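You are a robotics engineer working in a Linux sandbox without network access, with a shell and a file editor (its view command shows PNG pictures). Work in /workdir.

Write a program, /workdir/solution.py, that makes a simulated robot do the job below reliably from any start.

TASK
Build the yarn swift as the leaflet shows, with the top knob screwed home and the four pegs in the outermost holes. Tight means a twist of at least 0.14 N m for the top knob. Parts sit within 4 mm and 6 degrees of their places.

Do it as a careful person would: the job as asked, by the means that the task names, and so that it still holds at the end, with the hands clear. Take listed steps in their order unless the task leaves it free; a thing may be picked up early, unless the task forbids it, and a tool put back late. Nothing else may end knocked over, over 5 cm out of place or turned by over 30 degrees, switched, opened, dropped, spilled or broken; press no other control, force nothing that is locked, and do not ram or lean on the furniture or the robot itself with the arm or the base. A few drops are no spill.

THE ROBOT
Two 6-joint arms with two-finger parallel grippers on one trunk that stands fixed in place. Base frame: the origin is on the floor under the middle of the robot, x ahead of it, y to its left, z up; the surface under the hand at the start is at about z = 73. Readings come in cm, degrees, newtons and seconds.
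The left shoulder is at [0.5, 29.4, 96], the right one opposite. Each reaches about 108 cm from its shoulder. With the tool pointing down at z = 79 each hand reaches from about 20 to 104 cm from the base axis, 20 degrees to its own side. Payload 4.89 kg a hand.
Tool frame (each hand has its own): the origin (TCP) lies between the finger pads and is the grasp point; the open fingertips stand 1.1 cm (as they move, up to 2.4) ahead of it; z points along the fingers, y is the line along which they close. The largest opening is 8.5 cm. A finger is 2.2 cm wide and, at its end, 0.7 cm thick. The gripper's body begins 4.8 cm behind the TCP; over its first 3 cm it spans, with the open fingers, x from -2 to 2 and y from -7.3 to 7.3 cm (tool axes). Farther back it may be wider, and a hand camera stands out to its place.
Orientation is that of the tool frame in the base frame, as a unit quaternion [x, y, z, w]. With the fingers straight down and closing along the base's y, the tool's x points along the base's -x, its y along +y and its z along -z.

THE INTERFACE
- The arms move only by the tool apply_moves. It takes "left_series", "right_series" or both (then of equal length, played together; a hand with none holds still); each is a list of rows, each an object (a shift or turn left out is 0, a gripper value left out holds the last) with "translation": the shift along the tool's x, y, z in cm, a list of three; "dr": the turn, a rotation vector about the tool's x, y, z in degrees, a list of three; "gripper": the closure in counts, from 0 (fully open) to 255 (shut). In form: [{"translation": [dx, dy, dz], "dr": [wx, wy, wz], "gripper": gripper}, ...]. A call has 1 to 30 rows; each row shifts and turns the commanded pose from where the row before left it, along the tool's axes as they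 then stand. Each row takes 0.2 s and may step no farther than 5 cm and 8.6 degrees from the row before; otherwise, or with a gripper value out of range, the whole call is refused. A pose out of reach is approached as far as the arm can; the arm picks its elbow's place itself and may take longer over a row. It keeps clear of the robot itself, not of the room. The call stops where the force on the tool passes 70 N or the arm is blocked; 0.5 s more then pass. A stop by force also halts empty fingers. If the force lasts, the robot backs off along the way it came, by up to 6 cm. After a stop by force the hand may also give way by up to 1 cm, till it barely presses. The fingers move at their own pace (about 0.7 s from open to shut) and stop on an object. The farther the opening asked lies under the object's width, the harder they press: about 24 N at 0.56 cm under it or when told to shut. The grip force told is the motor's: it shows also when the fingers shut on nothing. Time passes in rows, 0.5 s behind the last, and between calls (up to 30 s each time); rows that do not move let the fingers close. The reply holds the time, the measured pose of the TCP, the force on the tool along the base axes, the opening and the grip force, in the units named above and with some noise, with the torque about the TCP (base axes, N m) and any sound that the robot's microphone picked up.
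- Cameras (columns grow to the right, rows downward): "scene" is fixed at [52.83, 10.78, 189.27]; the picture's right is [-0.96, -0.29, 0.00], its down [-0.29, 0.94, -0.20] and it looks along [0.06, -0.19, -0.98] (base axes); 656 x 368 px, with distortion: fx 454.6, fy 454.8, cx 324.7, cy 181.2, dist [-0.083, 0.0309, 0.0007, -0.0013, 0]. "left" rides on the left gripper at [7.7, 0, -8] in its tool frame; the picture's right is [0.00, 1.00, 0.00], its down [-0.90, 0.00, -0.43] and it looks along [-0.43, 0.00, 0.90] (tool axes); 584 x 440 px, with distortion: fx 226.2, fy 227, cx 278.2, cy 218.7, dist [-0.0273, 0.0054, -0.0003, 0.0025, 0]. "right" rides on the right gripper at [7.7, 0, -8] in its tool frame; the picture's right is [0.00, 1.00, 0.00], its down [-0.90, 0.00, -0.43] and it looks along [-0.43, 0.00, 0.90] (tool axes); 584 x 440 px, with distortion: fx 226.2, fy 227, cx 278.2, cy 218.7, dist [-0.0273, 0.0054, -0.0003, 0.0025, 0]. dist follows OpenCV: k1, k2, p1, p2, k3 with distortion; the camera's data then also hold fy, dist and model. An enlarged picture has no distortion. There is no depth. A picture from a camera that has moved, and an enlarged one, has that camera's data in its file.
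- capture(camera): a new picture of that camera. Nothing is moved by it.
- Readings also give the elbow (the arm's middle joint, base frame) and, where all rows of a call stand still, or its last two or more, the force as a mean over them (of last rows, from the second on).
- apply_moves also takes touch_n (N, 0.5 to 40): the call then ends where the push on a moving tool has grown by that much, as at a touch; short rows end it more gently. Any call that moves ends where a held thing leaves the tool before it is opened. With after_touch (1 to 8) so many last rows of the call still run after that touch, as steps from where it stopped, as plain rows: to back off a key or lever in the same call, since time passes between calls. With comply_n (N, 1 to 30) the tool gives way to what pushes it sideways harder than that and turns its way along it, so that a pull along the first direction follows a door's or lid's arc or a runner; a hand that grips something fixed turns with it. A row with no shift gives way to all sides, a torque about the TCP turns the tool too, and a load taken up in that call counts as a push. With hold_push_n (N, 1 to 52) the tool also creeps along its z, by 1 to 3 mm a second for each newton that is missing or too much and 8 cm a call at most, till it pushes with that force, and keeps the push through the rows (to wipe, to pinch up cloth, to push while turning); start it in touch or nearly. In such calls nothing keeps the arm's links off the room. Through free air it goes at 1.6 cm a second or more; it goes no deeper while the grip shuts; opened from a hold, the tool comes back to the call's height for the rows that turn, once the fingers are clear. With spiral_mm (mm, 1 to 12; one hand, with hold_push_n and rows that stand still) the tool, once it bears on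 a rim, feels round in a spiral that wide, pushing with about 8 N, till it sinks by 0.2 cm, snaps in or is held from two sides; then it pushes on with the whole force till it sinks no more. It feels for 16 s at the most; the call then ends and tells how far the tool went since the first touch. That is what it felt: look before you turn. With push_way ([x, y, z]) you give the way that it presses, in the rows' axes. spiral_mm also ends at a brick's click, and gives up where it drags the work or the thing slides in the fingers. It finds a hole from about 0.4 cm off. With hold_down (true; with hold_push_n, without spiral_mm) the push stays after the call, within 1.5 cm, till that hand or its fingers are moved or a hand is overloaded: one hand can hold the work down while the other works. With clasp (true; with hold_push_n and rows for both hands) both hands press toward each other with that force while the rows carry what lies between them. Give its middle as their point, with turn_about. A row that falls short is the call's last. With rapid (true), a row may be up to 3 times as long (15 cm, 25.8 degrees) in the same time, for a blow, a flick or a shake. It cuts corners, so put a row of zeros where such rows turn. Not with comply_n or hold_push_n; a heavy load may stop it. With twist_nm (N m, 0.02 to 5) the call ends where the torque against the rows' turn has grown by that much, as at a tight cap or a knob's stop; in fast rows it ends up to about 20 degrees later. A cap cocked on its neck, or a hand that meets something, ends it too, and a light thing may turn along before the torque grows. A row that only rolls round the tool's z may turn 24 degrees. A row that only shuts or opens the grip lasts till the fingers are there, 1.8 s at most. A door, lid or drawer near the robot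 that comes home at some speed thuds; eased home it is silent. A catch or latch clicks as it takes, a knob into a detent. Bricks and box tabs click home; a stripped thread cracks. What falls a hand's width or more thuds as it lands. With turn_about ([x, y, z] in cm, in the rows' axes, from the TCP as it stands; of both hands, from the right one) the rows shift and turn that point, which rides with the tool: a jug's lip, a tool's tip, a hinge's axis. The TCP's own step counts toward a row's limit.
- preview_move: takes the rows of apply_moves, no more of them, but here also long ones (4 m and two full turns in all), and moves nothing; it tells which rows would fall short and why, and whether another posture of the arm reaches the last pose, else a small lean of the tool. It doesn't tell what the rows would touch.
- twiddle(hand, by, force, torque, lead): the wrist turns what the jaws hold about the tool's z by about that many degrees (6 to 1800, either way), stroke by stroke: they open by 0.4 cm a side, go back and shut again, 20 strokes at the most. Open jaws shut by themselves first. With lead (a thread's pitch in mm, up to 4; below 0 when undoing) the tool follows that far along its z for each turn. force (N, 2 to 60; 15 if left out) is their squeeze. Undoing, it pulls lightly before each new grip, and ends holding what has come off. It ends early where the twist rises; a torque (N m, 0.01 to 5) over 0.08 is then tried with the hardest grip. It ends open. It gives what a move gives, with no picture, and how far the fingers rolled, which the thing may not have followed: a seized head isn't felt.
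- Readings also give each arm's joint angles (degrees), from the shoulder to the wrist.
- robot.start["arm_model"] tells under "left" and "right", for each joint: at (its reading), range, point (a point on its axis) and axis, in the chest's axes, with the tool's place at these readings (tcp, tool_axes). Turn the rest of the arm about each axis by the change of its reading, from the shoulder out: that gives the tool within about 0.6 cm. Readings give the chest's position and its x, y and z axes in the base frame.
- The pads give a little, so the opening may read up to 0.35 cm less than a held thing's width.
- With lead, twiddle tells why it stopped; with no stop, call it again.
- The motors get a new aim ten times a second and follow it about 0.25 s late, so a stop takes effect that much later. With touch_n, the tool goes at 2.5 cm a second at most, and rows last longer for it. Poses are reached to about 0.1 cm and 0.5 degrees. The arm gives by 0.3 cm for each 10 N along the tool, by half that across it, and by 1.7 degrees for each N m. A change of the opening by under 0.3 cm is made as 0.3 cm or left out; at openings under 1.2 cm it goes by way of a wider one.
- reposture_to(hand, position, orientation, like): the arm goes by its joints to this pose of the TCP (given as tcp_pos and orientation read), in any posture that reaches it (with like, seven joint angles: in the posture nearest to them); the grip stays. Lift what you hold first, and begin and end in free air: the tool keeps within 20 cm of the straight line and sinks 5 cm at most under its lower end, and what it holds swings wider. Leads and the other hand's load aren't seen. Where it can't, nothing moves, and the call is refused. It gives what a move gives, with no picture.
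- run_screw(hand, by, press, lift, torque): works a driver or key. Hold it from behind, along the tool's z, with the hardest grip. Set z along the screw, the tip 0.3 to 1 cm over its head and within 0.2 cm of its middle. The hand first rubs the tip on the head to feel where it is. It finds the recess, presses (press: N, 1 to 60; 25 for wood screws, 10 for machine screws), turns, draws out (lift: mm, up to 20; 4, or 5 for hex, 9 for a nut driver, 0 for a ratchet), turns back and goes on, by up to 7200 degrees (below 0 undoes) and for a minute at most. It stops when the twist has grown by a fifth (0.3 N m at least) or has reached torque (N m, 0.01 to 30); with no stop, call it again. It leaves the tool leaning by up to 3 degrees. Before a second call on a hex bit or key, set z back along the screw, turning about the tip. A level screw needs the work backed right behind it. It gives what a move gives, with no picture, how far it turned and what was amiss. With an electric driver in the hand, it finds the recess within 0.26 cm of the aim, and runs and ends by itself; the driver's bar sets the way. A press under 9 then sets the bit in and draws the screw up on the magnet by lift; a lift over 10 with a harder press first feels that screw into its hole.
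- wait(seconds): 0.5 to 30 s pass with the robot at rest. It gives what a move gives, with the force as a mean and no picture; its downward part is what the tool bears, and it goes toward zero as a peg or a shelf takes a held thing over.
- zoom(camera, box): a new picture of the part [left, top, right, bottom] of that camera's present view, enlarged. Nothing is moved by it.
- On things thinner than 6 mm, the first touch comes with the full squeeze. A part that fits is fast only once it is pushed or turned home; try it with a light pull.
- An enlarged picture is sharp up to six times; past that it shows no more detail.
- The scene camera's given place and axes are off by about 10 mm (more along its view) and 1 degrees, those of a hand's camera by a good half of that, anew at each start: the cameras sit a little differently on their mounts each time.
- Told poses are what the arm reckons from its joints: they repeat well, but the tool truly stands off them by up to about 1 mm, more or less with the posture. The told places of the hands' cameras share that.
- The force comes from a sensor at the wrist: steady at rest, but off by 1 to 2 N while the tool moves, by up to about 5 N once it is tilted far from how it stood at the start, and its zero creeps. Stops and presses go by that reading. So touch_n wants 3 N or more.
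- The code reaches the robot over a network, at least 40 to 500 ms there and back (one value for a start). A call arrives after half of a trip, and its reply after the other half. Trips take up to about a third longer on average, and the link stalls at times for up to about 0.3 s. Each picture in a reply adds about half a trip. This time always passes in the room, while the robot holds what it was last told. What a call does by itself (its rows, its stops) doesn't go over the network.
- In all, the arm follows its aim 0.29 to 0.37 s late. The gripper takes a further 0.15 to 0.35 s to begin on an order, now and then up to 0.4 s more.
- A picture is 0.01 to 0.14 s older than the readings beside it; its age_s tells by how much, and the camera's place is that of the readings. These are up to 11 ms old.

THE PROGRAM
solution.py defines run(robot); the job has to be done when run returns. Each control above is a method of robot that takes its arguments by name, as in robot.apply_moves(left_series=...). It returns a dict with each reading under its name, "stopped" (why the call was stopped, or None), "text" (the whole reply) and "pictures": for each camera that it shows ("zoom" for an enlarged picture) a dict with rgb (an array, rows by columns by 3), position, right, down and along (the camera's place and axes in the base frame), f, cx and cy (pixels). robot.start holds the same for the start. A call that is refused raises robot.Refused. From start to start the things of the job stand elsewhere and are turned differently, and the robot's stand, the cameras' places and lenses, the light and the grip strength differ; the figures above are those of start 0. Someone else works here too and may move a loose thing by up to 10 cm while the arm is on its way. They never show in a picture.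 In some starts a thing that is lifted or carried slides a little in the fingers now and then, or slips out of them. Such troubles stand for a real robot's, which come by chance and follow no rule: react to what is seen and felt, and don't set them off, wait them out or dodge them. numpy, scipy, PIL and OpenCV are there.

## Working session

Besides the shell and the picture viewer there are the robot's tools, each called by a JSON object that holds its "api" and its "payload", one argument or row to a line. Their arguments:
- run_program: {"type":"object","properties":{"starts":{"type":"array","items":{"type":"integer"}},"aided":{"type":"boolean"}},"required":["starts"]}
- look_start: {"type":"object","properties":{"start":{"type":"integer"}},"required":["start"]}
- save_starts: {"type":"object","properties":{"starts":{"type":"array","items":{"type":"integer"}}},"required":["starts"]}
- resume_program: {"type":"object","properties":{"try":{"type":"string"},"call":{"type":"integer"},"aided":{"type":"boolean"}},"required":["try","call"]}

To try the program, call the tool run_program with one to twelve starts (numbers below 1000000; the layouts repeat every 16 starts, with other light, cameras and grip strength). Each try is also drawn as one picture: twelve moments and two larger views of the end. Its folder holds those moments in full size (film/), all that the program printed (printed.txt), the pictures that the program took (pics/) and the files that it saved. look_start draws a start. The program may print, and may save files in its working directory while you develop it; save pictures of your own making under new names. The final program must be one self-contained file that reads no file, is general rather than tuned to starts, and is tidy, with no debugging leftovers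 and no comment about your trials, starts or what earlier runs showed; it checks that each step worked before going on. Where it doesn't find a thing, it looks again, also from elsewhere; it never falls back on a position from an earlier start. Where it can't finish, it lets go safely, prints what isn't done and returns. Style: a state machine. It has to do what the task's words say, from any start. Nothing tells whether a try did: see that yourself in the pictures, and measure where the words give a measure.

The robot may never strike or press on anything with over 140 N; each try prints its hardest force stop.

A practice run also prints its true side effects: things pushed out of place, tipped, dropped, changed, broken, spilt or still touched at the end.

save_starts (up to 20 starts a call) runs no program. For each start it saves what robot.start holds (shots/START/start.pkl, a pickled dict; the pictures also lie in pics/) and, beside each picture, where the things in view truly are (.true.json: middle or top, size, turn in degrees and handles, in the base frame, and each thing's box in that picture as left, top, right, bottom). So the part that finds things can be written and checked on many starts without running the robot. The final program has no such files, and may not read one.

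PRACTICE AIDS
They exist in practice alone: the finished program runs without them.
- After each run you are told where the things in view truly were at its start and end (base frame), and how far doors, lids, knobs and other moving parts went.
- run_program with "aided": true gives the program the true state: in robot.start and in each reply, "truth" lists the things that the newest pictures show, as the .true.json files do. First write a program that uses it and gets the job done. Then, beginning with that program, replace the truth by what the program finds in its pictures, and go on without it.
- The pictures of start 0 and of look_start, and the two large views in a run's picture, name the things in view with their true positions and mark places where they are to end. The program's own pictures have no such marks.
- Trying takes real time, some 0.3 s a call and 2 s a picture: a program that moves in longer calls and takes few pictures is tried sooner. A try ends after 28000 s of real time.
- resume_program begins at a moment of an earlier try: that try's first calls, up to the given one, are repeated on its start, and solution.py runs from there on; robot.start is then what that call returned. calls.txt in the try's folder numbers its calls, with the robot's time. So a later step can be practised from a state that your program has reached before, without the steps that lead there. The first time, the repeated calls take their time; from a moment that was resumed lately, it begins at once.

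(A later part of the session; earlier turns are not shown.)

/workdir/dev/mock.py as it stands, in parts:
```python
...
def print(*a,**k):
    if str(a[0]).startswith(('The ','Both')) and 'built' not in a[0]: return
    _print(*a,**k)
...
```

```bash
cd /workdir && sed -n '331,$p' src/f_look.py; cat src/b_shapes.py
```

```text
            self.refit(arms[0], views)
            found = arms[0].pose
            self.put(foot, self.find_move(feet, views, 0.6) @ foot.pose)
            self.put(arms[0], found)
        else:
            self.put(foot, self.find_move(feet, views, 15) @ foot.pose)
        self.put(foot, grounded(self.refit(foot, views).pose))

    def refit_hold(self, hand, views):
        """Measures how the held part sits in the fingers, where it may have slid or swung."""
        part, tool = hand.part, hand.pose
        shape, things = part.shape, self.things(part)
        guess = tool @ squared(shape, hand.hold)
        result = fit(shape, guess, views, things, PINCHED, 0.5)
        if result.quality < 0.6:
            x, z, swing = lattice(*[np.arange(-2, 2.1, 0.2)] * 2, np.arange(-30, 31, 2)).T
            pivot = shift(z=fingertip(shape.width) - shape.depth)
            slides = frame(np.column_stack([x, 0 * x, z]))
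            poses = tool @ slides @ pivot @ turn("y", swing) @ inv(tool @ pivot) @ guess
            scores = sum(edge_scores(shape, poses, view, 0.15) for view in views)
            result = best_fit([result] + [fit(shape, poses[index], views, things, PINCHED, 0.4)
                                          for index in np.argsort(-scores)[:40:8]])
        if result.quality < FAIR:
            raise Setback(f"the {part.name} can't be made out in the fingers")
        hand.hold, part.pose = inv(tool) @ result.pose, result.pose
        return result

    def views_of_work(self, hand):
        """Pictures of the held part where it will meet its base, by the other hand too if it is there."""
        part, other = hand.part, self.other(hand)
        point = part.pose[:3, 3] - 0.8 * UP
        views = [] if other.parked else [self.view(other, point, 8)]
        return views + [self.view(hand, point, half)
                        for half in (17, 6 if isinstance(part.shape, Bar) else 4.5)]

    def approach(self, grasp, views):
        """Brings the hand close over a part for a last look, and returns its aim from there.

        The views show where the part lay.
        """
        hand, part = grasp.hand, grasp.part
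        self.make_way(hand)
        hand.grip(grasp.opening)
        hover = above(grasp.aim(), 3.5)
        low = min(lowest(solid, hover) for solid in gripper(grasp.opening))
        self.go(hand, shift(z=max(AIR - low, 0)) @ hover)
        if low < AIR and hand.feel(hover, 0.8):
            part.lose()
            raise Setback(f"something is in the way above the {part.name}")
        hand.settle(hover)
        self.refit(part, [*views, self.view(hand, part.middle, frame_size(part.shape))])
        hand.settle(above(grasp.aim(), 3.5))
        return grasp.aim()

    def take(self, grasp, views):
        """Closes the hand on a part."""
        hand, part, shape = grasp.hand, grasp.part, grasp.part.shape
        tool = self.approach(grasp, views)
        flat = part.lies_flat
        if not (hand.reach_down(tool, flat) and hand.close_on(shape, weigh=shape is WASHER and not flat)):
            part.misses.append(tool[:3, 1])
            hand.move(above(tool, 3.5))
            raise Setback(f"the fingers missed the {part.name}")
        hand.part, hand.hold = part, squared(shape, inv(hand.pose) @ part.pose)
        hand.track_part()


# ---------------------------------------------------------------- shapes

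CONVEX, CONCAVE, ROUNDED = range(3)


class Edges:
    """Points on a shape's edges, each with its direction and its two faces' normals."""

    def __init__(self, rows):
        self.point, self.way, self.face_a, self.face_b, self.kind = map(np.array, zip(*rows))

    def facing(self, eyes):
        """Which points show as an edge from each eye, given in the shape's frame."""
        a, b = (eyes @ face.T > (face * self.point).sum(1) for face in (self.face_a, self.face_b))
        return np.where(self.kind == ROUNDED, a ^ b, np.where(self.kind == CONVEX, a | b, a & b))


def line(start, end, face_a, face_b, kind, step):
    start, end = np.array(start, float), np.array(end, float)
    count = int(np.ceil(norm(end - start) / step))
    return [(start + (end - start) * (k + 0.5) / count, unit(end - start), face_a, face_b, kind)
            for k in range(count)]


def ring(centre, radius, face_a, face_b, kind, step):
    """A level circle; its faces' normals are given as (outward, upward)."""
    rows = []
    for angle in np.linspace(0, 2 * np.pi, int(max(8, 2 * np.pi * radius / step)), endpoint=False):
        out = np.array([np.cos(angle), np.sin(angle), 0.0])
        rows.append((centre + radius * out, np.cross(UP, out),
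                     face_a[0] * out + face_a[1] * UP, face_b[0] * out + face_b[1] * UP, kind))
    return rows


def corners(profile):
    """A counter-clockwise outline as (corner, next, normal before, normal after, kind)."""
    profile = np.array(profile, float)
    ways = unit(np.roll(profile, -1, 0) - profile)
    normals = ways[:, ::-1] * [1, -1]
    for k, corner in enumerate(profile):
        kind = CONVEX if ways[k] @ normals[k - 1] < 0 else CONCAVE
        yield corner, profile[(k + 1) % len(profile)], normals[k - 1], normals[k], kind


def box_distance(points, centre, half):
    x, y, z = (np.abs(points[..., k] - centre[k]) - half[k] for k in range(3))
    outside = np.sqrt(np.maximum(x, 0) ** 2 + np.maximum(y, 0) ** 2 + np.maximum(z, 0) ** 2)
    return outside + np.minimum(np.maximum(x, np.maximum(y, z)), 0)


class Shape:
    """A thing's form. A part's origin is the middle of its underside, as it lies in the swift.

    distance(points) is roughly the distance from it, below zero inside it, and
    hull holds points on it that stand for it when it is tested against others,
    which are to keep its berth. probes are points that show in its colour, step
    spaces its edge points, and blur is the slack with which it is first sought.
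    The fingers take it at the height waist, with their tips depth beyond that,
    and find it between slim and width wide. telling(points) picks out the edge
    points that tell it from things like it.
    """

    berth, quarters, roll = 0.0, 0, np.eye(4)

    @cached_property
    def upright(self):
        return self

    @cached_property
    def fine(self):
        return Edges(self.edge_rows(self.step))

    @cached_property
    def coarse(self):
        return Edges(self.edge_rows(3 * self.step))

    @cached_property
    def extent(self):
        return norm(self.hull, axis=1).max()


class Lathe(Shape):
    """A turned part, given by its (radius, height) outline; soft corners show no line.

    Where its waist can't be got at, it may be taken at one of the heights on its shaft.
    """

    blur = 0.25

    def __init__(self, colour, profile, grip=(0, 0), shaft=(), soft=(), step=0.12):
        self.colour, self.profile, self.soft, self.step = colour, profile, soft, step
        self.waist, self.depth = grip
        self.waists = np.array([self.waist, *shaft])
        self.radius, self.height = np.max(profile, 0)
        self.wall = np.array(profile[1:-1] if profile[0][0] == 0 else profile[1:-2], float)
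        self.width = 2 * self.radius
        self.slim = 2 * np.interp(self.waists, self.wall[:, 1], self.wall[:, 0]).min()
        self.hull = self.rings(np.union1d(self.wall[:, 1], np.arange(0, self.height)), 1.0, 8)
        self.probes = self.rings(self.height * np.array([0.3, 0.6, 0.9]), 0.6, 3)

    def rings(self, heights, share, count):
        radii = share * np.interp(heights, self.wall[:, 1], self.wall[:, 0])
        return np.array([(r * np.cos(a), r * np.sin(a), z) for r, z in zip(radii, heights)
                         for a in np.linspace(0, 2 * np.pi, count, endpoint=False)])

    def edge_rows(self, step):
        rows = []
        sector = np.pi / int(np.clip(3.0 / step, 10, 24))
        for k, (corner, following, before, after, kind) in enumerate(corners(self.profile)):
            if corner[0] > 0:
                kind = ROUNDED if k in self.soft else kind
                rows += ring(corner[1] * UP, corner[0], before, after, kind, step)
            if after[0] > 0.3:
                for angle in np.arange(0, 2 * np.pi - sector / 2, sector):
                    out, left, right = (np.array([np.cos(a), np.sin(a), 0.0]) for a in
                                        (angle, angle - sector / 2, angle + sector / 2))
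                    rows += line(corner[0] * out + corner[1] * UP,
                                 following[0] * out + following[1] * UP,
                                 after[0] * left + after[1] * UP,
                                 after[0] * right + after[1] * UP, ROUNDED, step)
        return rows

    def telling(self, points):
        return np.abs(points[:, 2] - self.height / 2) > self.height / 2 - 1.7

    def distance(self, points):
        radius, z = np.hypot(points[..., 0], points[..., 1]), points[..., 2]
        outside = radius - np.interp(z, self.wall[:, 1], self.wall[:, 0])
        return np.maximum(outside, np.abs(z - self.height / 2) - self.height / 2)


class Bar(Shape):
    """A bar along x with holes and a lap notch in its top (notch = 1) or underside (-1)."""

    colour, step, blur, depth = "red", 0.3, 0.5, 1.1

    def __init__(self, size, notch, holes=(), post=None):
        self.notch, self.holes, self.post = notch, holes, post
        self.length, self.width, self.height = size
        self.radius, self.waist, self.slim = self.length / 2, self.height - 0.5, self.width
        self.hull = lattice(np.linspace(-self.radius, self.radius, int(self.length / 1.5)),
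                            (-self.width / 2, self.width / 2), (0, self.height))
        if post:
            self.hull = np.vstack([self.hull, post.hull[::4]])
        self.probes = lattice(np.linspace(-0.85, 0.85, 12) * self.radius, [0], [self.height / 2])

    def edge_rows(self, step):
        end, side, top = self.radius, self.width / 2, self.height
        wall = [(side + NOTCH_PLAY + NOTCH_BEVEL, top), (side + NOTCH_PLAY, top - NOTCH_BEVEL),
                (side + NOTCH_PLAY, top / 2)]
        outline = [(-end, 0), (end, 0), (end, top), *wall, *[(-x, z) for x, z in wall[::-1]],
                   (-end, top)]
        if self.notch < 0:
            outline = [(x, top - z) for x, z in outline[::-1]]
        rows = []
        for (x, z), (x2, z2), before, after, kind in corners(outline):
            before, after = (np.array([n[0], 0, n[1]]) for n in (before, after))
            rows += line((x, -side, z), (x, side, z), before, after, kind, step * 0.6)
            for y in (-side, side):
                rows += line((x, y, z), (x2, y, z2), after, np.array([0, y / side, 0]), CONVEX, step)
        for x, radius in self.holes:
            upper = top / 2 if x == 0 and self.notch > 0 else top
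            lower = top / 2 if x == 0 and self.notch < 0 else 0
            rows += ring(np.array([x, 0, upper]), radius, (0, 1), (0, 1), CONVEX, step / 3)
            rows += ring(np.array([x, 0, lower]), radius, (0, -1), (0, -1), CONVEX, step / 3)
        return rows + (self.post.edge_rows(step / 2) if self.post else [])

    def telling(self, points):
        return np.abs(points[:, 0]) < 2.6

    def distance(self, points):
        half = np.array([self.length, self.width, self.height]) / 2
        notch = box_distance(points, (1 + self.notch) * half * UP,
                             (half[1] + NOTCH_BEVEL, 2 * half[1], half[2]))
        distance = np.maximum(box_distance(points, half * UP, half), -notch)
        return np.minimum(distance, self.post.distance(points)) if self.post else distance


class Rolled(Bar):
    """A bar that has been rolled about its length by quarter turns, reckoned as it then lies."""

    def __init__(self, upright, quarters):
        sides = (upright.height, upright.width) if quarters % 2 else (upright.width, upright.height)
        super().__init__((upright.length, *sides), upright.notch)
        self.upright, self.quarters = upright, quarters
        self.roll = shift(z=self.height / 2) @ turn("x", 90 * quarters) @ shift(z=-upright.height / 2)

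    def edge_rows(self, step):
        return [(apply(self.roll, point), *(np.array(vectors) @ self.roll[:3, :3].T), kind)
                for point, *vectors, kind in self.upright.edge_rows(step)]

    def distance(self, points):
        return self.upright.distance(apply(inv(self.roll), points))


@lru_cache
def rolled(bar, quarters):
    return Rolled(bar, quarters) if quarters else bar


def as_it_lies(shape, pose):
    """The form and pose of a thing; a bar is reckoned from the side that is uppermost."""
    forms = [rolled(shape, quarters) for quarters in range(4 if isinstance(shape, Bar) else 1)]
    return min(((form, pose @ inv(form.roll)) for form in forms), key=lambda each: lean(each[1]))


class Boxes(Shape):
    """Boxes, each (x from, x to, y from, y to, z from, z to), and their mirror images in y."""

    def __init__(self, boxes, spacing=2.5, berth=0.0):
        self.berth = berth
        spans = np.array(boxes, float).reshape(-1, 3, 2)
        self.centres, self.halves = spans.mean(2), np.ptp(spans, axis=2) / 2
        points = np.vstack([lattice(*[np.linspace(low, high, int((high - low) / spacing) + 2)
                                      for low, high in box]) for box in spans])
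        self.hull = np.unique(np.vstack([points, points * [1, -1, 1]]), axis=0)

    def distance(self, points):
        folded = points.copy()
        folded[..., 1] = np.abs(folded[..., 1])
        return np.min([box_distance(folded, *box) for box in zip(self.centres, self.halves)], 0)


class Leaflet(Shape):
    """A sheet that leans back toward y on its stand; the origin is the middle of its lower edge."""

    step = 0.8
    radius, height, run, stand, sill = 21.0, 25.7, 14.85, 19.5, 0.5

    def __init__(self, berth):
        self.berth = berth
        self.rise = np.array([0, self.run, self.height])
        self.face = unit(np.array([0, -self.height, self.run]))
        self.hull = self.sheet(np.linspace(-1, 1, 22), np.linspace(0, 1, 12))
        self.margin = self.sheet(np.linspace(-0.95, 0.95, 9), [0.04])
        self.print = self.sheet(np.linspace(-0.9, 0.9, 10), (0.15, 0.3, 0.45, 0.6))
        self.surround = np.vstack([lattice(np.linspace(-20, 20, 7), [-1.5], [0]),
                                   lattice((-23, 23), (1, 4), [0])])

    def sheet(self, across, up):
        return np.array([(x * self.radius, 0, 0) + t * self.rise for x, t in product(across, up)])

    def edge_rows(self, step):
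        outline = self.sheet((-1, 1), (0, 1))[[0, 1, 3, 2]]
        return [row for start, end in zip(outline, np.roll(outline, 1, 0))
                for row in line(start, end, self.face, self.face, CONVEX, step)]

    def distance(self, points):
        half = np.array([self.radius, self.stand / 2, self.height / 2])
        return np.maximum(box_distance(points, half * [0, 1, 1], half + self.sill * UP), points @ self.face)


NOTCH_PLAY, NOTCH_BEVEL = 0.04, 0.155
AXLE_TOP, PEG_CIRCLE, TENON = 7.4, 19.5, 1.6
AXLE = Lathe("steel", [(0, 1.0), (0.4, 1.0), (0.4, 6.4), (0.3, 6.5), (0.3, 7.3), (0.22, AXLE_TOP),
                       (0, AXLE_TOP)], soft=(1, 3, 4))
ARM_HOLES = [(0, 0.45)] + [(s * x, 0.54) for s in (-1, 1) for x in (12.5, 16.0, PEG_CIRCLE)]
FOOT = Bar((25, 4, 2.0), notch=1, post=AXLE)
CROSS = Bar((25, 4, 2.0), notch=-1, holes=[(0, 0.45)])
LOWER_ARM = Bar((42, 3, 1.8), notch=1, holes=ARM_HOLES)
UPPER_ARM = Bar((42, 3, 1.8), notch=-1, holes=ARM_HOLES)
FEET, ARMS = (FOOT, CROSS), (LOWER_ARM, UPPER_ARM)
SPACER = Lathe("pale", [(0.45, 0), (1.7, 0), (1.7, 2.2), (0.57, 2.2), (0.45, 2.1)], (1.4, 0.9))
WASHER = Lathe("brass", [(0.43, 0), (1.57, 0), (1.57, 0.4), (0.55, 0.4), (0.43, 0.3)], (0.2, 0.5))
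KNOB = Lathe("pale", [(0, 0), (1.5, 0), (1.5, 1.0), (1.8, 1.4), (1.8, 2.4), (1.3, 2.9), (0, 2.9)],
             (1.9, 0.9))
PEG = Lathe("pale", [(0, 0), (0.4, 0), (0.5, 0.1), (0.5, TENON), (0.75, TENON + 0.01), (0.75, 9.9),
                     (1.0, 10.3), (1.0, 10.9), (0.6, 11.5), (0, 11.5)],
            (10.6, 1.6), shaft=(6.0, 3.5), soft=(6, 7))
COLLAR = Lathe("pale", [(0, 0), (1.05, 0), (1.05, TENON), (0, TENON)])
STAND = Boxes([(-0.7, 0.7, 0.7, 1.5, -0.9, 0)])
SWEEP = Lathe(None, [(0, 4), (7.5, 4), (7.5, 9), (10.5, 10), (10.5, 18), (0, 18)])
ROUGH_LEAFLET, LEAFLET, NEAR_LEAFLET = Leaflet(berth=4.0), Leaflet(berth=3.0), Leaflet(berth=0.4)
WALL = Boxes([(0, 40, 0, 300, -100, 200)], spacing=1000, berth=3.0)


def fingertip(opening):
    """How far the fingertips stand ahead of the TCP."""
    return np.sqrt(5.7 ** 2 - (opening / 2 - 0.5) ** 2) - 3.27


@lru_cache
def gripper(opening):
    """The fingers, and the rest of the gripper with its camera, in the tool's frame."""
    side, tip = opening / 2, fingertip(opening)
    fingers = Boxes([(-1.1, 1.1, side, side + 0.7, tip - 3.75, tip),
                     (-0.75, 0.75, side, side + 1.3, tip - 3.75, tip - 0.6)], spacing=1.2)
    body = Boxes([(-1.6, 1.6, side + 0.1, side + 3.2, tip - 5.6, tip - 3.75),
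                  (-1.9, 1.9, side, max(side + 3.2, 6.7), -9.5, tip - 5.6),
                  (-1.9, 1.9, 0, 4, -10, -4.8), (-3.8, 3.8, 0, 3.8, -20, -10),
                  (-5.9, -3, 0, 2, -12.2, -8.3), (6, 10, 0, 1.6, -12, -8.3)])
    return fingers, body


def separation(shape, poses, things):
    """For each of a shape's poses, its least distance from the things, up to a few cm."""
    least = np.full(len(poses), 5.0)
    for other, pose in things:
        local = inv(pose) @ poses
        near = other.distance(local[:, :3, 3]) < shape.extent + other.berth + 5
        if near.any():
            distance = np.minimum(other.distance(apply(local[near], shape.hull)).min(1),
                                  shape.distance(apply(inv(local[near]), other.hull)).min(1))
            least[near] = np.minimum(least[near], distance - other.berth)
    return least


def lowest(shape, poses):
    return apply(poses, shape.hull)[..., 2].min(-1)
```

```bash
cd /workdir && cp solution.py dev/final_065.py && dev/mk.sh && printf '\nUNTIL=1\nPAT=1\n' >> solution.py; cat src/c_vision.py | sed -n 1,260p
```

```text
# ---------------------------------------------------------------- pictures

GREEN = (-0.19, 0.16)


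class View:
    """A picture without distortion, the pose of its camera, and the grippers that show in it."""

    def __init__(self, picture, mount=np.eye(4), blockers=()):
        axes = np.column_stack([picture[name] for name in ("right", "down", "along")])
        self.pose = frame(picture["position"], Rotation.from_matrix(axes).as_matrix()) @ mount
        self.focal = picture["f"]
        self.centre = np.array([picture["cx"], picture["cy"]])
        self.size = np.array(picture["rgb"].shape[1::-1])
        self.blockers = list(blockers)
        self.tones = np.log(cv2.GaussianBlur(picture["rgb"].astype(np.float32), (0, 0), 0.9) + 12)

    def remounted(self, correction):
        view = copy(self)
        view.pose = self.pose @ correction
        return view

    def project(self, points):
        """The pixels and depths of points."""
        local = apply(inv(self.pose), points)
        depth = np.maximum(local[..., 2:], 0.5)
        return self.centre + self.focal * local[..., :2] / depth, depth[..., 0]

    def shows(self, pixels, margin=4):
        return ((pixels > margin) & (pixels < self.size - 1 - margin)).all(-1)

    def sample(self, image, pixels):
        whole = np.clip(np.rint(pixels), 0, self.size - 1).astype(int)
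        return image[whole[..., 1], whole[..., 0]]

    def edge_pixels(self, points, ways):
        """Where points on edges appear, the edges' normals there, and the cm per pixel."""
        pixels, depth = self.project(points)
        along = unit(self.project(points + 0.01 * ways)[0] - pixels)
        return pixels, along[..., ::-1] * [1, -1], depth / self.focal

    def hides(self, points, things):
        """Which points lie behind one of the things or behind a gripper."""
        rays = self.pose[:3, 3] - points
        lengths, ways = norm(rays, axis=1) - 3, unit(rays)
        hidden = np.zeros(len(points), bool)
        for limit, group in ((-0.03, things), (0.1, self.blockers)):
            for shape, pose in group:
                starts, local_ways = apply(inv(pose), points), ways @ pose[:3, :3]
                index = np.flatnonzero(~hidden)
                travel = np.full(len(index), 0.15)
                for _ in range(24):
                    distance = shape.distance(starts[index] + local_ways[index] * travel[:, None])
                    hidden[index[distance < limit]] = True
                    travel = travel + np.maximum(distance, 0.2)
                    going = (distance >= limit) & (travel < lengths[index])
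                    index, travel = index[going], travel[going]
                    if len(index) == 0:
                        break
        return hidden

    @cached_property
    def colours(self):
        """A mask for each colour, judged against the table's green to undo the colour cast."""
        hue = -np.diff(self.tones, axis=2)
        table = hue[(hue[..., 1] - hue[..., 0] > 0.22) & (hue[..., 0] < -0.04) & (hue[..., 1] > 0)]
        red, yellow = np.moveaxis(hue - (np.median(table, 0) if len(table) > 2000 else GREEN), 2, 0)
        paper = (red > 0.1) & (red < 0.3) & (yellow < 0.05)
        light = self.tones.mean(2)
        ink = cv2.morphologyEx(light, cv2.MORPH_BLACKHAT, np.ones((9, 9), np.uint8)) > 0.15
        return {"green": (red < 0.09) & (np.abs(yellow) < 0.11),
                "red": red > 0.44,
                "pale": (red > 0.2) & (red < 0.52) & (yellow > 0.05) & (yellow < 0.4),
                "brass": (red > 0.2) & (red < 0.5) & (yellow > 0.36),
                "paper": paper,
                "print": (cv2.blur(1.0 * ink, (15, 15)) > 0.05) & (cv2.blur(1.0 * paper, (15, 15)) > 0.3)}

    def has(self, colour, points, unseen=False):
        """Which points appear in that colour; those outside the picture count as unseen says."""
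        pixels = self.project(points)[0]
        return np.where(self.shows(pixels), self.sample(self.colours[colour], pixels), unseen)

    @cached_property
    def crisp_edges(self):
        """Per pixel, the doubled direction of a sharp edge; soft shadows count for little."""
        dx, dy = (cv2.Sobel(self.tones, -1, *order, scale=1 / 8) for order in ((1, 0), (0, 1)))
        strength = np.sqrt((dx * dx + dy * dy).sum(2))
        scale = strength ** 2 + (1.5 * cv2.blur(strength, (13, 13))) ** 2 + 0.012 ** 2
        return np.dstack([(dx * dx - dy * dy).sum(2) / scale, 2 * (dx * dy).sum(2) / scale])

    def nearest_edges(self, pixels, normals, reach):
        """The offset along each normal, in pixels, of the likeliest edge, and its clearness."""
        offsets = np.arange(-int(reach) - 7, int(reach) + 8)
        across = pixels[:, None] + normals[:, None] * offsets[:, None]
        along = (normals[:, ::-1] * [1, -1])[:, None]
        profile = np.mean([cv2.remap(self.tones, (across + k * along).astype(np.float32), None,
                                     cv2.INTER_LINEAR, borderMode=cv2.BORDER_REPLICATE)
                           for k in (-3, -1.5, 0, 1.5, 3)], 0)
        slope = norm(np.gradient(profile, axis=1), axis=2)
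        ridge = slope - cv2.blur(slope, (11, 1))
        before, here, after = slope[:, 5:-7], slope[:, 6:-6], slope[:, 7:-5]
        clear = np.maximum(ridge[:, 6:-6] - 0.002, 0) * (here >= before) * (here > after)
        clear /= clear + 0.006
        best = np.argmax(clear * np.exp(-(offsets[6:-6] / reach) ** 2), 1)
        before, here, after, clear = (v[np.arange(len(best)), best] for v in (before, here, after, clear))
        nudge = 0.5 * (before - after) / np.minimum(before - 2 * here + after, -1e-6)
        return offsets[6:-6][best] + np.clip(nudge, -0.5, 0.5), clear


# ---------------------------------------------------------------- fitting shapes to pictures

# How far a guess may be off, along and about the shape's own axes.
FREE = (2.0, 2.0, 2.0, 20.0, 20.0, 20.0)
FLAT = (2.0, 2.0, 0.5, 0.1, 0.1, 20.0)
ROCKING = (2.0, 2.0, 0.05, 1.0, 3.0, 10.0)
PINCHED = (1.0, 0.3, 1.0, 0.5, 10.0, 0.5)
SNUG = (0.1, 0.1, 0.1, 1.0, 1.0, 1.0)
# The quality of a fit that confirms a known pose, and of one that stands by itself.
FAIR, GOOD = 0.4, 0.5


@dataclass
class Fit:
    """A shape's pose; marks tells for each view which edge points were sought and how they matched."""
    shape: Shape
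    pose: np.ndarray
    mount: np.ndarray = field(default_factory=frame)
    marks: list = field(default_factory=list)

    @property
    def quality(self):
        return agreement(match for _, match in self.marks)

    @property
    def likeness(self):
        """The quality, with weight on the edges that tell the shape from things like it."""
        return (self.quality + agreement(match[self.shape.telling(own)] for own, match in self.marks)) / 2


def agreement(matches):
    """The share of edge points that match; few points count for less."""
    matches = np.concatenate([[], *matches])
    return matches.sum() / (len(matches) + 10)


def small_move(step):
    return frame(step[:3], Rotation.from_rotvec(step[3:]).as_matrix())


def visible_edges(shape, pose, view, things):
    edges = shape.fine
    index = np.flatnonzero(edges.facing(apply(inv(pose), view.pose[:3, 3])))
    index = index[view.shows(view.project(apply(pose, edges.point[index]))[0])]
    return index[~view.hides(apply(pose, edges.point[index]), [(shape, pose), *things])]


def fit(shape, guess, views, things=(), spread=FREE, reach=0.4, calibrate=False):
    """Moves a shape from a guess until its edges lie on those of the views.

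    Edges are sought as far as reach at first, and the things may hide some.
    With calibrate, the views' common camera mount is corrected as well.
    """
    middle = shift(z=shape.height / 2)
    stiffness = 1 / np.square([*spread[:3], *np.radians(spread[3:]),
                               *[1.0 if calibrate else 1e-5] * 3, *[0.02 if calibrate else 1e-6] * 3])
    result, total = Fit(shape, guess), np.zeros(12)
    for round_, shrink in enumerate((1, 1, 0.7, 0.5, 0.35, 0.25, 0.15, 0.1, 0.0, 0.0)):
        if round_ % 3 == 0:
            indices = [visible_edges(shape, result.pose, view, things) for view in views]
        matrix, target = np.diag(stiffness), -stiffness * total
        result.marks = []
        for view, index in zip(views, indices):
            if len(index) == 0:
                continue
            own = shape.fine.point[index]
            points = apply(result.pose, own)
            pixels, normals, size = view.edge_pixels(points, shape.fine.way[index] @ result.pose[:3, :3].T)
            span = max(reach * shrink / np.median(size), 0.05 / np.median(size), 2.5)
            offset, clear = view.nearest_edges(pixels, normals, span)
            local = apply(inv(view.pose), points)
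            slope = np.column_stack([normals, -(normals * local[:, :2]).sum(1) / local[:, 2]])
            own_slope = slope @ view.pose[:3, :3].T @ result.pose[:3, :3]
            jacobian = np.hstack([own_slope, np.cross(own - middle[:3, 3], own_slope),
                                  -slope, -np.cross(local, slope)])
            weight = clear / (1 + (2.5 * offset / span) ** 2) / (0.03 + size) ** 2
            weight *= min(1, 80 / len(index))
            matrix += jacobian.T @ (weight[:, None] * jacobian)
            target += jacobian.T @ (weight * offset * size)
            result.marks.append((own, clear * np.exp(-0.5 * (offset / (0.7 + 0.02 / size)) ** 2)))
        step = np.linalg.solve(matrix, target)
        total += step
        result.pose = result.pose @ middle @ small_move(step[:6]) @ inv(middle)
        if calibrate:
            result.mount = result.mount @ small_move(step[6:])
            views = [view.remounted(small_move(step[6:])) for view in views]
    return result


def fit_mount(guess, views):
    """Improves a fit together with its correction of the views' common camera mount."""
    for reach in (1.2, 1.2, 0.4):
        mount = guess.mount
        guess = fit(guess.shape, guess.pose, [view.remounted(mount) for view in views], (), FREE, reach, True)
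        guess.mount = mount @ guess.mount
    return guess


def best_fit(fits):
    return max(fits, key=lambda result: result.likeness, default=Fit(None, None))


# ---------------------------------------------------------------- finding shapes in pictures

SURFACES = [TABLE, TABLE + 0.8, TABLE + 1.6]
SWIFT_TOPS = [TABLE + 2.2, TABLE + 6.6]


def edge_scores(shape, poses, view, blur):
    """For each pose, how well the view's edges, blurred by so many cm, follow the shape's."""
    edges = shape.coarse
    sigma = max(1.0, blur * view.focal / np.median(view.project(poses[:, :3, 3])[1]))
    evidence = cv2.GaussianBlur(view.crisp_edges, (0, 0), min(sigma, 30)) * sigma
    scores = []
    for chunk in np.array_split(poses, len(poses) // 1500 + 1):
        eyes = np.einsum("nji,nj->ni", chunk[:, :3, :3], view.pose[:3, 3] - chunk[:, :3, 3])
        owner, index = np.nonzero(edges.facing(eyes))
        axes = chunk[owner, :3, :3]
        points = np.einsum("nij,nj->ni", axes, edges.point[index]) + chunk[owner, :3, 3]
        pixels, normals, _ = view.edge_pixels(points, np.einsum("nij,nj->ni", axes, edges.way[index]))
        (nx, ny), (a, b) = normals.T, view.sample(evidence, pixels).T
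        value = np.minimum(a * (nx * nx - ny * ny) + b * 2 * nx * ny, 0.8) * view.shows(pixels)
        scores.append(np.bincount(owner, value, len(chunk)) / (np.bincount(owner, None, len(chunk)) + 1))
    return np.concatenate(scores)


def likeliest(shape, poses, views, blur):
    return poses[np.argmax(sum(edge_scores(shape, poses, view, blur) for view in views))]


def tipped(shape, angle, height):
    return shift(z=height) @ turn("y", angle) @ shift(z=-shape.height / 2)


def lying(shape):
    """The pose of a turned part on its side."""
    if shape is PEG:
        return tipped(shape, 88, 0.85)
    return tipped(shape, 76 if shape is KNOB else 90, shape.radius)


def stances(shape, upset):
    """The ways in which a shape may rest on a surface; with upset, those after a fall as well."""
    def around(count, angle=360):
        return turn("z", np.linspace(0, angle, count, endpoint=False))

    ways = [around(60, 180) if isinstance(shape, Bar) else around(1)]
    if upset and isinstance(shape, Bar):
        ways += [around(120) @ shift(z=rise) @ turn("y", np.degrees(rise / shape.radius))
                 for rise in (1.2, 2.4, 4.4, 6.4)]
        ways += [around(120) @ shift(z=rise) @ rolled(shape, 1).roll for rise in (0, 1.6)]
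```

{"api": "run_program", "payload": {
  "starts": [243],
  "aided": true
}}

```text
start 243: the program ran to its end; ended at 358 s after 172 calls; force stops 0; side effects: none; picture: runs/066_start243/film.png
truly, at the start (base frame, cm): swift foot middle [69.7, 14.3, 76.8], turned -34.0 degrees; cross foot middle [50.1, -6.2, 74.9], turned -45.0 degrees; spacer middle [38.1, -2.6, 74.9], turned -135.0 degrees; brass washer middle [44.9, -8.5, 74.9], turned -135.0 degrees; swift arm middle [87.8, 30.4, 75.0], turned -67.0 degrees; swift arm middle [96.6, 35.7, 75.5], turned -53.0 degrees; yarn peg middle [33.6, -4.9, 79.7], turned -135.0 degrees; yarn peg middle [37.8, -9.1, 79.7], turned -135.0 degrees; yarn peg middle [42.0, -13.4, 79.7], turned -135.0 degrees; yarn peg middle [46.3, -17.7, 79.7], turned -135.0 degrees; top knob middle [52.1, -18.6, 75.2], turned 67.0 degrees; parts board middle [46.0, -10.3, 74.3], turned -135.0 degrees; leaflet middle [86.1, -13.1, 86.3], turned -134.0 degrees; parts board middle [93.9, 33.7, 73.8], turned -143.0 degrees
truly, at the end (base frame, cm): swift foot middle [67.6, 16.3, 76.8], turned -38.0 degrees; cross foot middle [67.6, 16.3, 74.1], turned -128.0 degrees; spacer middle [38.1, -2.6, 74.9], turned -135.0 degrees; brass washer middle [44.9, -8.5, 74.9], turned -135.0 degrees; swift arm middle [87.8, 30.4, 75.0], turned -67.0 degrees; swift arm middle [96.6, 35.7, 75.5], turned -53.0 degrees; yarn peg middle [33.6, -4.9, 79.7], turned -135.0 degrees; yarn peg middle [37.8, -9.1, 79.7], turned -135.0 degrees; yarn peg middle [42.1, -13.4, 79.7], turned -135.0 degrees; yarn peg middle [46.3, -17.7, 79.7], turned -135.0 degrees; top knob middle [52.1, -18.6, 75.2], turned 67.0 degrees; parts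 board middle [46.0, -10.3, 74.3], turned -135.0 degrees; parts board middle [93.9, 33.7, 73.8], turned -143.0 degrees; leaflet middle [86.1, -13.1, 86.3], turned -134.0 degrees
t 358 calls 173 cpu 60
```

```bash
cd /workdir && grep -n calib runs/066_start243/trace.txt; tail -32 runs/066_start243/trace.txt | cut -c1-200; diff <(cut -d' ' -f1,4 runs/066_start243/calls.txt) <(cut -d' ' -f1,4 runs/065_start243/calls.txt) | head -5; sed -n 150,172p runs/066_start243/calls.txt; ls runs/066_start243/pics | grep png | tail -20 | tr '\n' ' '
```

```text
1:  22    44   calib left [0.34 0.06 0.13] [-0.44 -0.55 0.46]
2:  35    81   calib right [-0.13 -0.24 -0.96] [-0.45 -0.40 0.67]
  98   235 SURVEY foot -> CHOOSE
 106   251   refit foot q0.73 at [69.66 14.34 76.83] y146 l0.0 E[-0.04 0.04 0.03] tl0 dy0.3
 109   260    apply l z79.30 F[0.0, 0.2, 0.7] w5.63 
 114   266   refit foot q0.69 at [69.65 14.31 76.82] y146 l0.0 E[-0.05 0.01 0.02] tl0 dy0.3
 119   274    apply l z75.86 F[0.3, 0.4, 0.7] w5.63 
 121   278   took foot left ang [146.17 -0.54 0.20] w4.00
 123   282    apply l z76.22 F[0.2, 0.2, -0.9] w4.00 
 124   283    apply l z75.86 F[-1.2, 0.8, 1.6] w4.00 
 130   294   refit foot q0.75 at [67.65 16.33 76.81] y142 l0.0 E[0.05 0.03 0.01] tl0 dy-0.2
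 130   294 > The foot stands ready.
 130   294 SITE foot -> CHOOSE
 134   302   refit cross  q0.74 at [50.10 -6.15 74.90] y135 l0.5 E[-0.00 0.05 -0.00] tl0 dy-0.2
 137   311    apply l z80.09 F[-0.5, 0.6, 0.7] w5.72 
 142   316   refit cross  q0.68 at [50.08 -6.18 74.83] y135 l0.2 E[-0.02 0.02 -0.07] tl0 dy-0.3
 145   322    apply l z76.51 F[-0.3, 0.1, 0.7] w5.72 
 150   329   took cross  left ang [134.35 0.24 -0.27] w4.00
 153   332   hold cross  q0.83 at [50.12 -6.20 78.98] y135 l0.4 E[-0.08 0.00 0.08] tl1 dy-0.1 in [4.35 -0.05 2.49]
 153   332 PICK cross foot -> PLACE
 156   336   hold cross  q0.81 at [67.62 16.29 84.53] y52 l0.8 E[0.02 -0.01 0.03] tl0 dy-0.1 in [4.36 -0.08 2.54]
 156   336   refit foot q0.81 at [67.63 16.35 76.84] y142 l0.0 E[0.03 0.05 0.04] tl0 dy-0.2
 158   336   hold cross  q0.81 at [67.61 16.29 84.53] y52 l0.8 E[0.01 -0.01 0.03] tl0 dy-0.1 in [4.35 -0.08 2.54]
 158   336   refit foot q0.81 at [67.63 16.34 76.83] y142 l0.0 E[0.03 0.04 0.03] tl0 dy-0.2
 161   339   hold cross  q0.82 at [67.61 16.34 82.23] y52 l0.5 E[0.01 0.04 0.03] tl1 dy-0.2 in [4.37 -0.06 2.56]
 161   339   refit foot q0.78 at [67.64 16.36 76.81] y142 l0.0 E[0.04 0.06 0.01] tl0 dy-0.2
 162   346    apply l z75.73 F[0.1, 0.1, 0.5] w4.00 stopped in row 28 (left hand): the force
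 164   346   hold cross  q0.85 at [67.67 16.36 74.16] y52 l0.2 E[0.07 0.06 0.06] tl0 dy-0.2 in [4.41 -0.02 2.47]
 166   350 PLACE cross foot -> CHECK
 172   358   refit foot q0.79 at [67.65 16.32 76.83] y142 l0.0 E[0.05 0.02 0.03] tl0 dy-0.2
 172   358   offset cross  [-0.01 -0.01 0.05] l0.7 y0.2 at [67.64 16.31 74.18] y52 l0.7 E[0.04 0.01 0.08] tl0 dy-0.0
 172   358 > The cross foot is on.
 172   358 CHECK cross foot -> CHOOSE
 172   358 > t 358 calls 173 cpu 60
127,134c127,134
< 127 apply_moves
< 128 zoom
< 129 apply_moves
< 130 zoom
150 329.2 s apply_moves
151 331.6 s apply_moves
152 331.7 s zoom
153 331.9 s zoom
154 335.8 s apply_moves
155 335.9 s zoom
156 336.1 s zoom
157 336.5 s zoom
158 336.7 s zoom
159 338.8 s apply_moves
160 338.9 s zoom
161 339.0 s zoom
162 346.0 s apply_moves
163 346.1 s zoom
164 346.2 s zoom
165 348.1 s apply_moves
166 350.3 s apply_moves
167 353.9 s apply_moves
168 354.0 s zoom
169 354.2 s zoom
170 357.5 s apply_moves
171 357.6 s zoom
172 357.8 s zoom
140_zoom.png 155_zoom.png 157_zoom.png 160_zoom.png 162_zoom.png 171_zoom.png 182_zoom.png 183_zoom.png 185_zoom.png 186_zoom.png 187_zoom.png 188_zoom.png 190_zoom.png 191_zoom.png 193_zoom.png 194_zoom.png 199_zoom.png 200_zoom.png 202_zoom.png 203_zoom.png 
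```

```bash
cd /workdir && cat > solution.py <<'E'
import pickle
def run(robot):
    s=robot.start
    print(s['left_tcp_pos'],s['left_orientation'],s['left_grip_width'],s['left_contact_force'],s['left_torque'])
    r=robot.capture(camera='left')
    for t in r['truth']:
        if 'foot' in t['name']: print(t)
    pickle.dump({k:v for k,v in r.items()},open('r.pkl','wb'))
E
cat src/d_hand.py; cat runs/065_start243/pics/191_zoom.json
```

```text
# ---------------------------------------------------------------- the robot

CAMERA = frame((7.7, 0, -8), np.array([[0, 1, 0], [-0.9022, 0, -0.4313], [-0.4313, 0, 0.9022]]).T)
UPPER_LINK, FORE_LINK, WRIST_OFFSET, WRIST_LINK, TOOL_LINK = 42.5, 39.2, 13.39, 10.0, 24.2
TOOL_BALLS = np.array([(0, 0, -1), (0, 0, -7), (0, 0, -15), (8, 0, -10)], float)
BALL_RADII = np.array([4.0, 7.0, 5.0, 3.0] + [6.0] * 14)
FINGER_PLAY = 1.4


class Link:
    """The robot and its latest readings."""

    def __init__(self, robot):
        self.robot, self.readings = robot, robot.start

    def call(self, control, **arguments):
        try:
            reply = getattr(self.robot, control)(**arguments)
        except self.robot.Refused as refusal:
            raise Setback(f"{control} was refused: {refusal}") from refusal
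        if "left_tcp_pos" in reply:
            self.readings = reply
        return reply

    def zoom(self, camera, box=None):
        height, width = self.robot.start["pictures"][camera]["rgb"].shape[:2]
        return self.call("zoom", camera=camera, box=box or [0, 0, width, height])["pictures"]["zoom"]


@dataclass
class Posture:
    """An arm's swing about its base, elbow bend and tool roll, and the balls that cover it.

    reach is the distance of its wrist from the axis of its base.
    """
    swing: np.ndarray
    bend: np.ndarray
    roll: np.ndarray
    reach: np.ndarray
    balls: np.ndarray

    def possible(self, margin):
        return ((self.bend > 10 + 2 * margin) & (self.bend < 160 - margin)
                & (np.abs(self.roll) < 175 - margin) & (self.reach > 15.5 + margin / 4))


class Hand:
    """One arm with its gripper and camera; hold is the pose of its part in the tool's frame."""

    def __init__(self, link, side):
        self.link, self.side = link, side
        self.inward = 1 if side == "right" else -1
        self.base = np.array(link.readings["chest position"]) + (6, -42 * self.inward, 0)
        self.rest = tool_pose(self.base + (28, -16 * self.inward, 12), 180)
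        self.mount, self.calibrated = frame(), False
        self.part = self.hold = None

    def reading(self, name):
        return np.array(self.link.readings[f"{self.side}_{name}"])

    @property
    def pose(self):
        return frame(self.reading("tcp_pos"), Rotation.from_quat(self.reading("orientation")).as_matrix())

    @property
    def opening(self):
        return round(float(self.reading("grip_width")), 1)

    @property
    def upthrust(self):
        return self.reading("contact_force")[2]

    @property
    def parked(self):
        return gap(self.pose, self.rest) < 3

    def span(self, points):
        return norm((points - self.base)[..., :2], axis=-1)

    def posture(self, poses):
        along, across = poses[:, :3, 2], poses[:, :3, 0]
        wrist = poses[:, :3, 3] - TOOL_LINK * along
        aside = np.arcsin(np.minimum(WRIST_OFFSET / self.span(wrist), 1))
        swing = np.radians(bearing(wrist - self.base)) - self.inward * aside
        out = np.column_stack([np.cos(swing), np.sin(swing), 0 * swing])
        offset = self.inward * WRIST_OFFSET * np.cross(UP, out)
        back = unit(np.cross(np.cross(UP, out), along))
        joint = wrist + WRIST_LINK * back
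        reach = joint - offset - self.base
        cosine = ((reach ** 2).sum(1) - UPPER_LINK ** 2 - FORE_LINK ** 2) / (2 * UPPER_LINK * FORE_LINK)
        bend = np.arccos(np.clip(cosine, -1, 1))
        lift = (np.arctan2((reach * out).sum(1), reach[:, 2])
                - np.arctan2(FORE_LINK * np.sin(bend), UPPER_LINK + FORE_LINK * np.cos(bend)))
        elbow = self.base + UPPER_LINK * (np.sin(lift)[:, None] * out + np.cos(lift)[:, None] * UP)
        roll = np.arctan2((np.cross(back, across) * along).sum(1), (back * across).sum(1))
        balls = [apply(poses, TOOL_BALLS), np.stack([wrist, joint, joint - offset / 2], 1),
                 np.linspace(joint - offset, elbow, 6, axis=1),
                 np.linspace(elbow + offset, self.base + offset, 5, axis=1)]
        return Posture(*np.degrees([swing, bend, roll]), self.span(joint), np.concatenate(balls, 1))

    def path(self, start, end, step=4.0, detour=0.0):
        """Poses along a line, turning the way round that the last joint allows."""
        ends = self.posture(np.array([start, end]))
        angles = tool_angles(start)
        change = tool_angles(end) - angles
        allowed = np.diff(ends.swing - ends.roll)[0]
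        change[0] = allowed + wrap(change[0] - allowed)
        length = gap(start, end) + np.pi * detour
        count = int(np.ceil(max(1, length / step, np.abs(change).sum() / 8)))
        share = np.arange(1, count + 1)[:, None] / count
        points = start[:3, 3] + share * (end - start)[:3, 3]
        points += detour * np.sin(np.pi * share) * unit(self.rest[:3, 3] - points) * [1, 1, 0]
        return tool_pose(points, *(angles + share * change).T)

    def rows(self, path):
        steps = inv(np.array([self.pose, *path[:-1]])) @ path
        return [{"translation": step[:3, 3].tolist(),
                 "dr": Rotation.from_matrix(step[:3, :3]).as_rotvec(degrees=True).tolist()}
                for step in steps]

    def play(self, rows, **options):
        """Runs rows and tells whether a touch ended them; any other stop is a setback."""
        for first in range(0, len(rows), 30):
            series = {f"{self.side}_series": rows[first:first + 30]}
            stopped = self.link.call("apply_moves", **series, **options)["stopped"]
            self.track_part()
            if stopped and not options:
                raise Setback(f"the {self.side} hand was {stopped}")
            if stopped:
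                return True
        return False

    def track_part(self):
        """Keeps the held part's pose up to date and notices when it has left the fingers."""
        part = self.part
        if part is None:
            return
        part.pose = self.pose @ self.hold
        if self.opening < part.shape.slim - 0.6:
            self.release()
            part.lose()
            raise Setback(f"the {part.name} slipped out of the fingers")

    def follow(self, path):
        self.play(self.rows(path) + [{}] * 2)

    def move(self, target, step=2.0):
        self.follow(self.path(self.pose, target, step))

    def settle(self, target):
        """Goes to a pose close by and takes up what is left of the error."""
        self.move(target, 1.0)
        for _ in range(3):
            if gap(self.pose, target) > 0.035:
                self.move(target)

    def feel(self, target, step=0.5, force=5.0):
        """Goes slowly toward a pose and tells whether a touch came first."""
        return self.play(self.rows(self.path(self.pose, target, step)), touch_n=force)

    def reach_down(self, target, to_surface):
        """Lowers the open fingers to a pose and tells whether nothing was in their way.

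        With to_surface, they go on until they touch what a thin part lies on.
        """
        if to_surface:
            self.feel(above(target, -0.9), 0.2)
            return self.pose[2, 3] - target[2, 3] < 0.35
        if not self.feel(target):
            self.settle(target)
        elif gap(self.pose, target) > 0.7:
            return False
        else:
            self.rise(0.2)
        return True

    def rise(self, height, step=2.0):
        self.move(shift(z=height) @ self.pose, step)

    def grip(self, opening):
        self.play([{"gripper": int(np.clip((8.53 - opening) / 0.0335, 0, 255))}, {}, {}])

    def release(self):
        part, self.part = self.part, None
        self.grip(part.shape.width + FINGER_PLAY)

    def let_go(self):
        self.release()
        self.move(above(self.pose, 4.0), 1.0)

    def heft(self):
        """The upthrust while the tool is lifted a little."""
        start = self.pose
        self.rise(0.8, 0.4)
        upthrust = self.upthrust
        self.move(start, 0.4)
        return upthrust

    def close_on(self, shape, weigh=False):
        """Shuts the fingers and tells whether they hold the shape; if not, they open again.

        With weigh, they also open if they have caught something heavy along with it.
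        """
        opening, unloaded = self.opening, self.upthrust
        with suppress(Setback):
            self.grip(0)
        fits = shape.slim - 0.5 < self.opening < shape.width + 0.3
        if fits and not (weigh and self.heft() < unloaded - 2.3):
            return True
        self.grip(opening)
        return False

    def solids(self):
        return [(shape, self.pose) for shape in gripper(self.opening)]

    def box_around(self, point, half):
        """The part of the camera's picture that reaches half cm above and below a point."""
        lens = self.link.robot.start["pictures"][self.side]
        size = np.array(lens["rgb"].shape[1::-1])
        local = apply(inv(self.pose @ CAMERA @ self.mount), point)
        scale = lens["f"] / max(local[2], 1.0)
        extent = size * np.clip(2 * half * scale / size[1], 1 / 6, 1)
        corner = np.clip((lens["cx"], lens["cy"]) + scale * local[:2] - extent / 2, 0, size - extent)
        return [int(value) for value in (*corner, *(corner + extent))]


{"position": [70.38, 19.61, 92.04], "right": [0.7752, -0.6318, 0.0004], "down": [-0.5674, -0.6959, 0.4402], "along": [-0.2779, -0.3415, -0.8978], "f": 218.6, "cx": 281.8, "cy": 219.7, "age_s": 0.029}
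```

{"api": "resume_program", "payload": {
  "try": "065_start243",
  "call": 162,
  "aided": true
}}

```text
start 243: the program ran to its end; ended at 348 s after 1 calls; force stops 0; side effects: swift cross is still touched; picture: runs/067_start243/film.png
truly, at the start (base frame, cm): swift foot middle [69.7, 14.3, 76.8], turned -34.0 degrees; cross foot middle [50.1, -6.2, 74.9], turned -45.0 degrees; spacer middle [38.1, -2.6, 74.9], turned -135.0 degrees; brass washer middle [44.9, -8.5, 74.9], turned -135.0 degrees; swift arm middle [87.8, 30.4, 75.0], turned -67.0 degrees; swift arm middle [96.6, 35.7, 75.5], turned -53.0 degrees; yarn peg middle [33.6, -4.9, 79.7], turned -135.0 degrees; yarn peg middle [37.8, -9.1, 79.7], turned -135.0 degrees; yarn peg middle [42.0, -13.4, 79.7], turned -135.0 degrees; yarn peg middle [46.3, -17.7, 79.7], turned -135.0 degrees; top knob middle [52.1, -18.6, 75.2], turned 67.0 degrees; parts board middle [46.0, -10.3, 74.3], turned -135.0 degrees; leaflet middle [86.1, -13.1, 86.3], turned -134.0 degrees; parts board middle [93.9, 33.7, 73.8], turned -143.0 degrees
truly, at the end (base frame, cm): swift foot middle [67.7, 16.4, 76.8], turned -39.0 degrees; cross foot middle [65.6, 13.8, 82.2], turned -129.0 degrees; spacer middle [38.1, -2.5, 74.9], turned -135.0 degrees; brass washer middle [44.9, -8.5, 74.9], turned -135.0 degrees; swift arm middle [87.8, 30.4, 75.0], turned -67.0 degrees; swift arm middle [96.6, 35.7, 75.5], turned -53.0 degrees; yarn peg middle [33.7, -4.8, 79.7], turned -135.0 degrees; yarn peg middle [37.9, -9.1, 79.7], turned -135.0 degrees; yarn peg middle [42.1, -13.4, 79.7], turned -135.0 degrees; yarn peg middle [46.3, -17.7, 79.7], turned -135.0 degrees; top knob middle [52.1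, -18.5, 75.2], turned 67.0 degrees; parts board middle [46.0, -10.2, 74.3], turned -135.0 degrees; leaflet middle [86.1, -13.1, 86.3], turned -134.0 degrees; parts board middle [93.9, 33.7, 73.8], turned -143.0 degrees
[65.38, 13.52, 84.16] [0.903, 0.429, -0.006, 0.002] 4.0 [-0.5, 0.9, -0.6] [-0.13, -0.06, 0.02]
{'name': 'swift foot', 'centre': [67.7, 16.4, 76.8], 'size': [25.0, 4.0, 7.6], 'yaw': -39.0, 'tilt': 0, 'foot_top_z': [73.0, 80.6]}
{'name': 'cross foot', 'centre': [65.6, 13.8, 82.2], 'size': [25.0, 4.0, 2.2], 'yaw': -129.0, 'tilt': 1, 'foot_top_z': [81.1, 83.4]}
```

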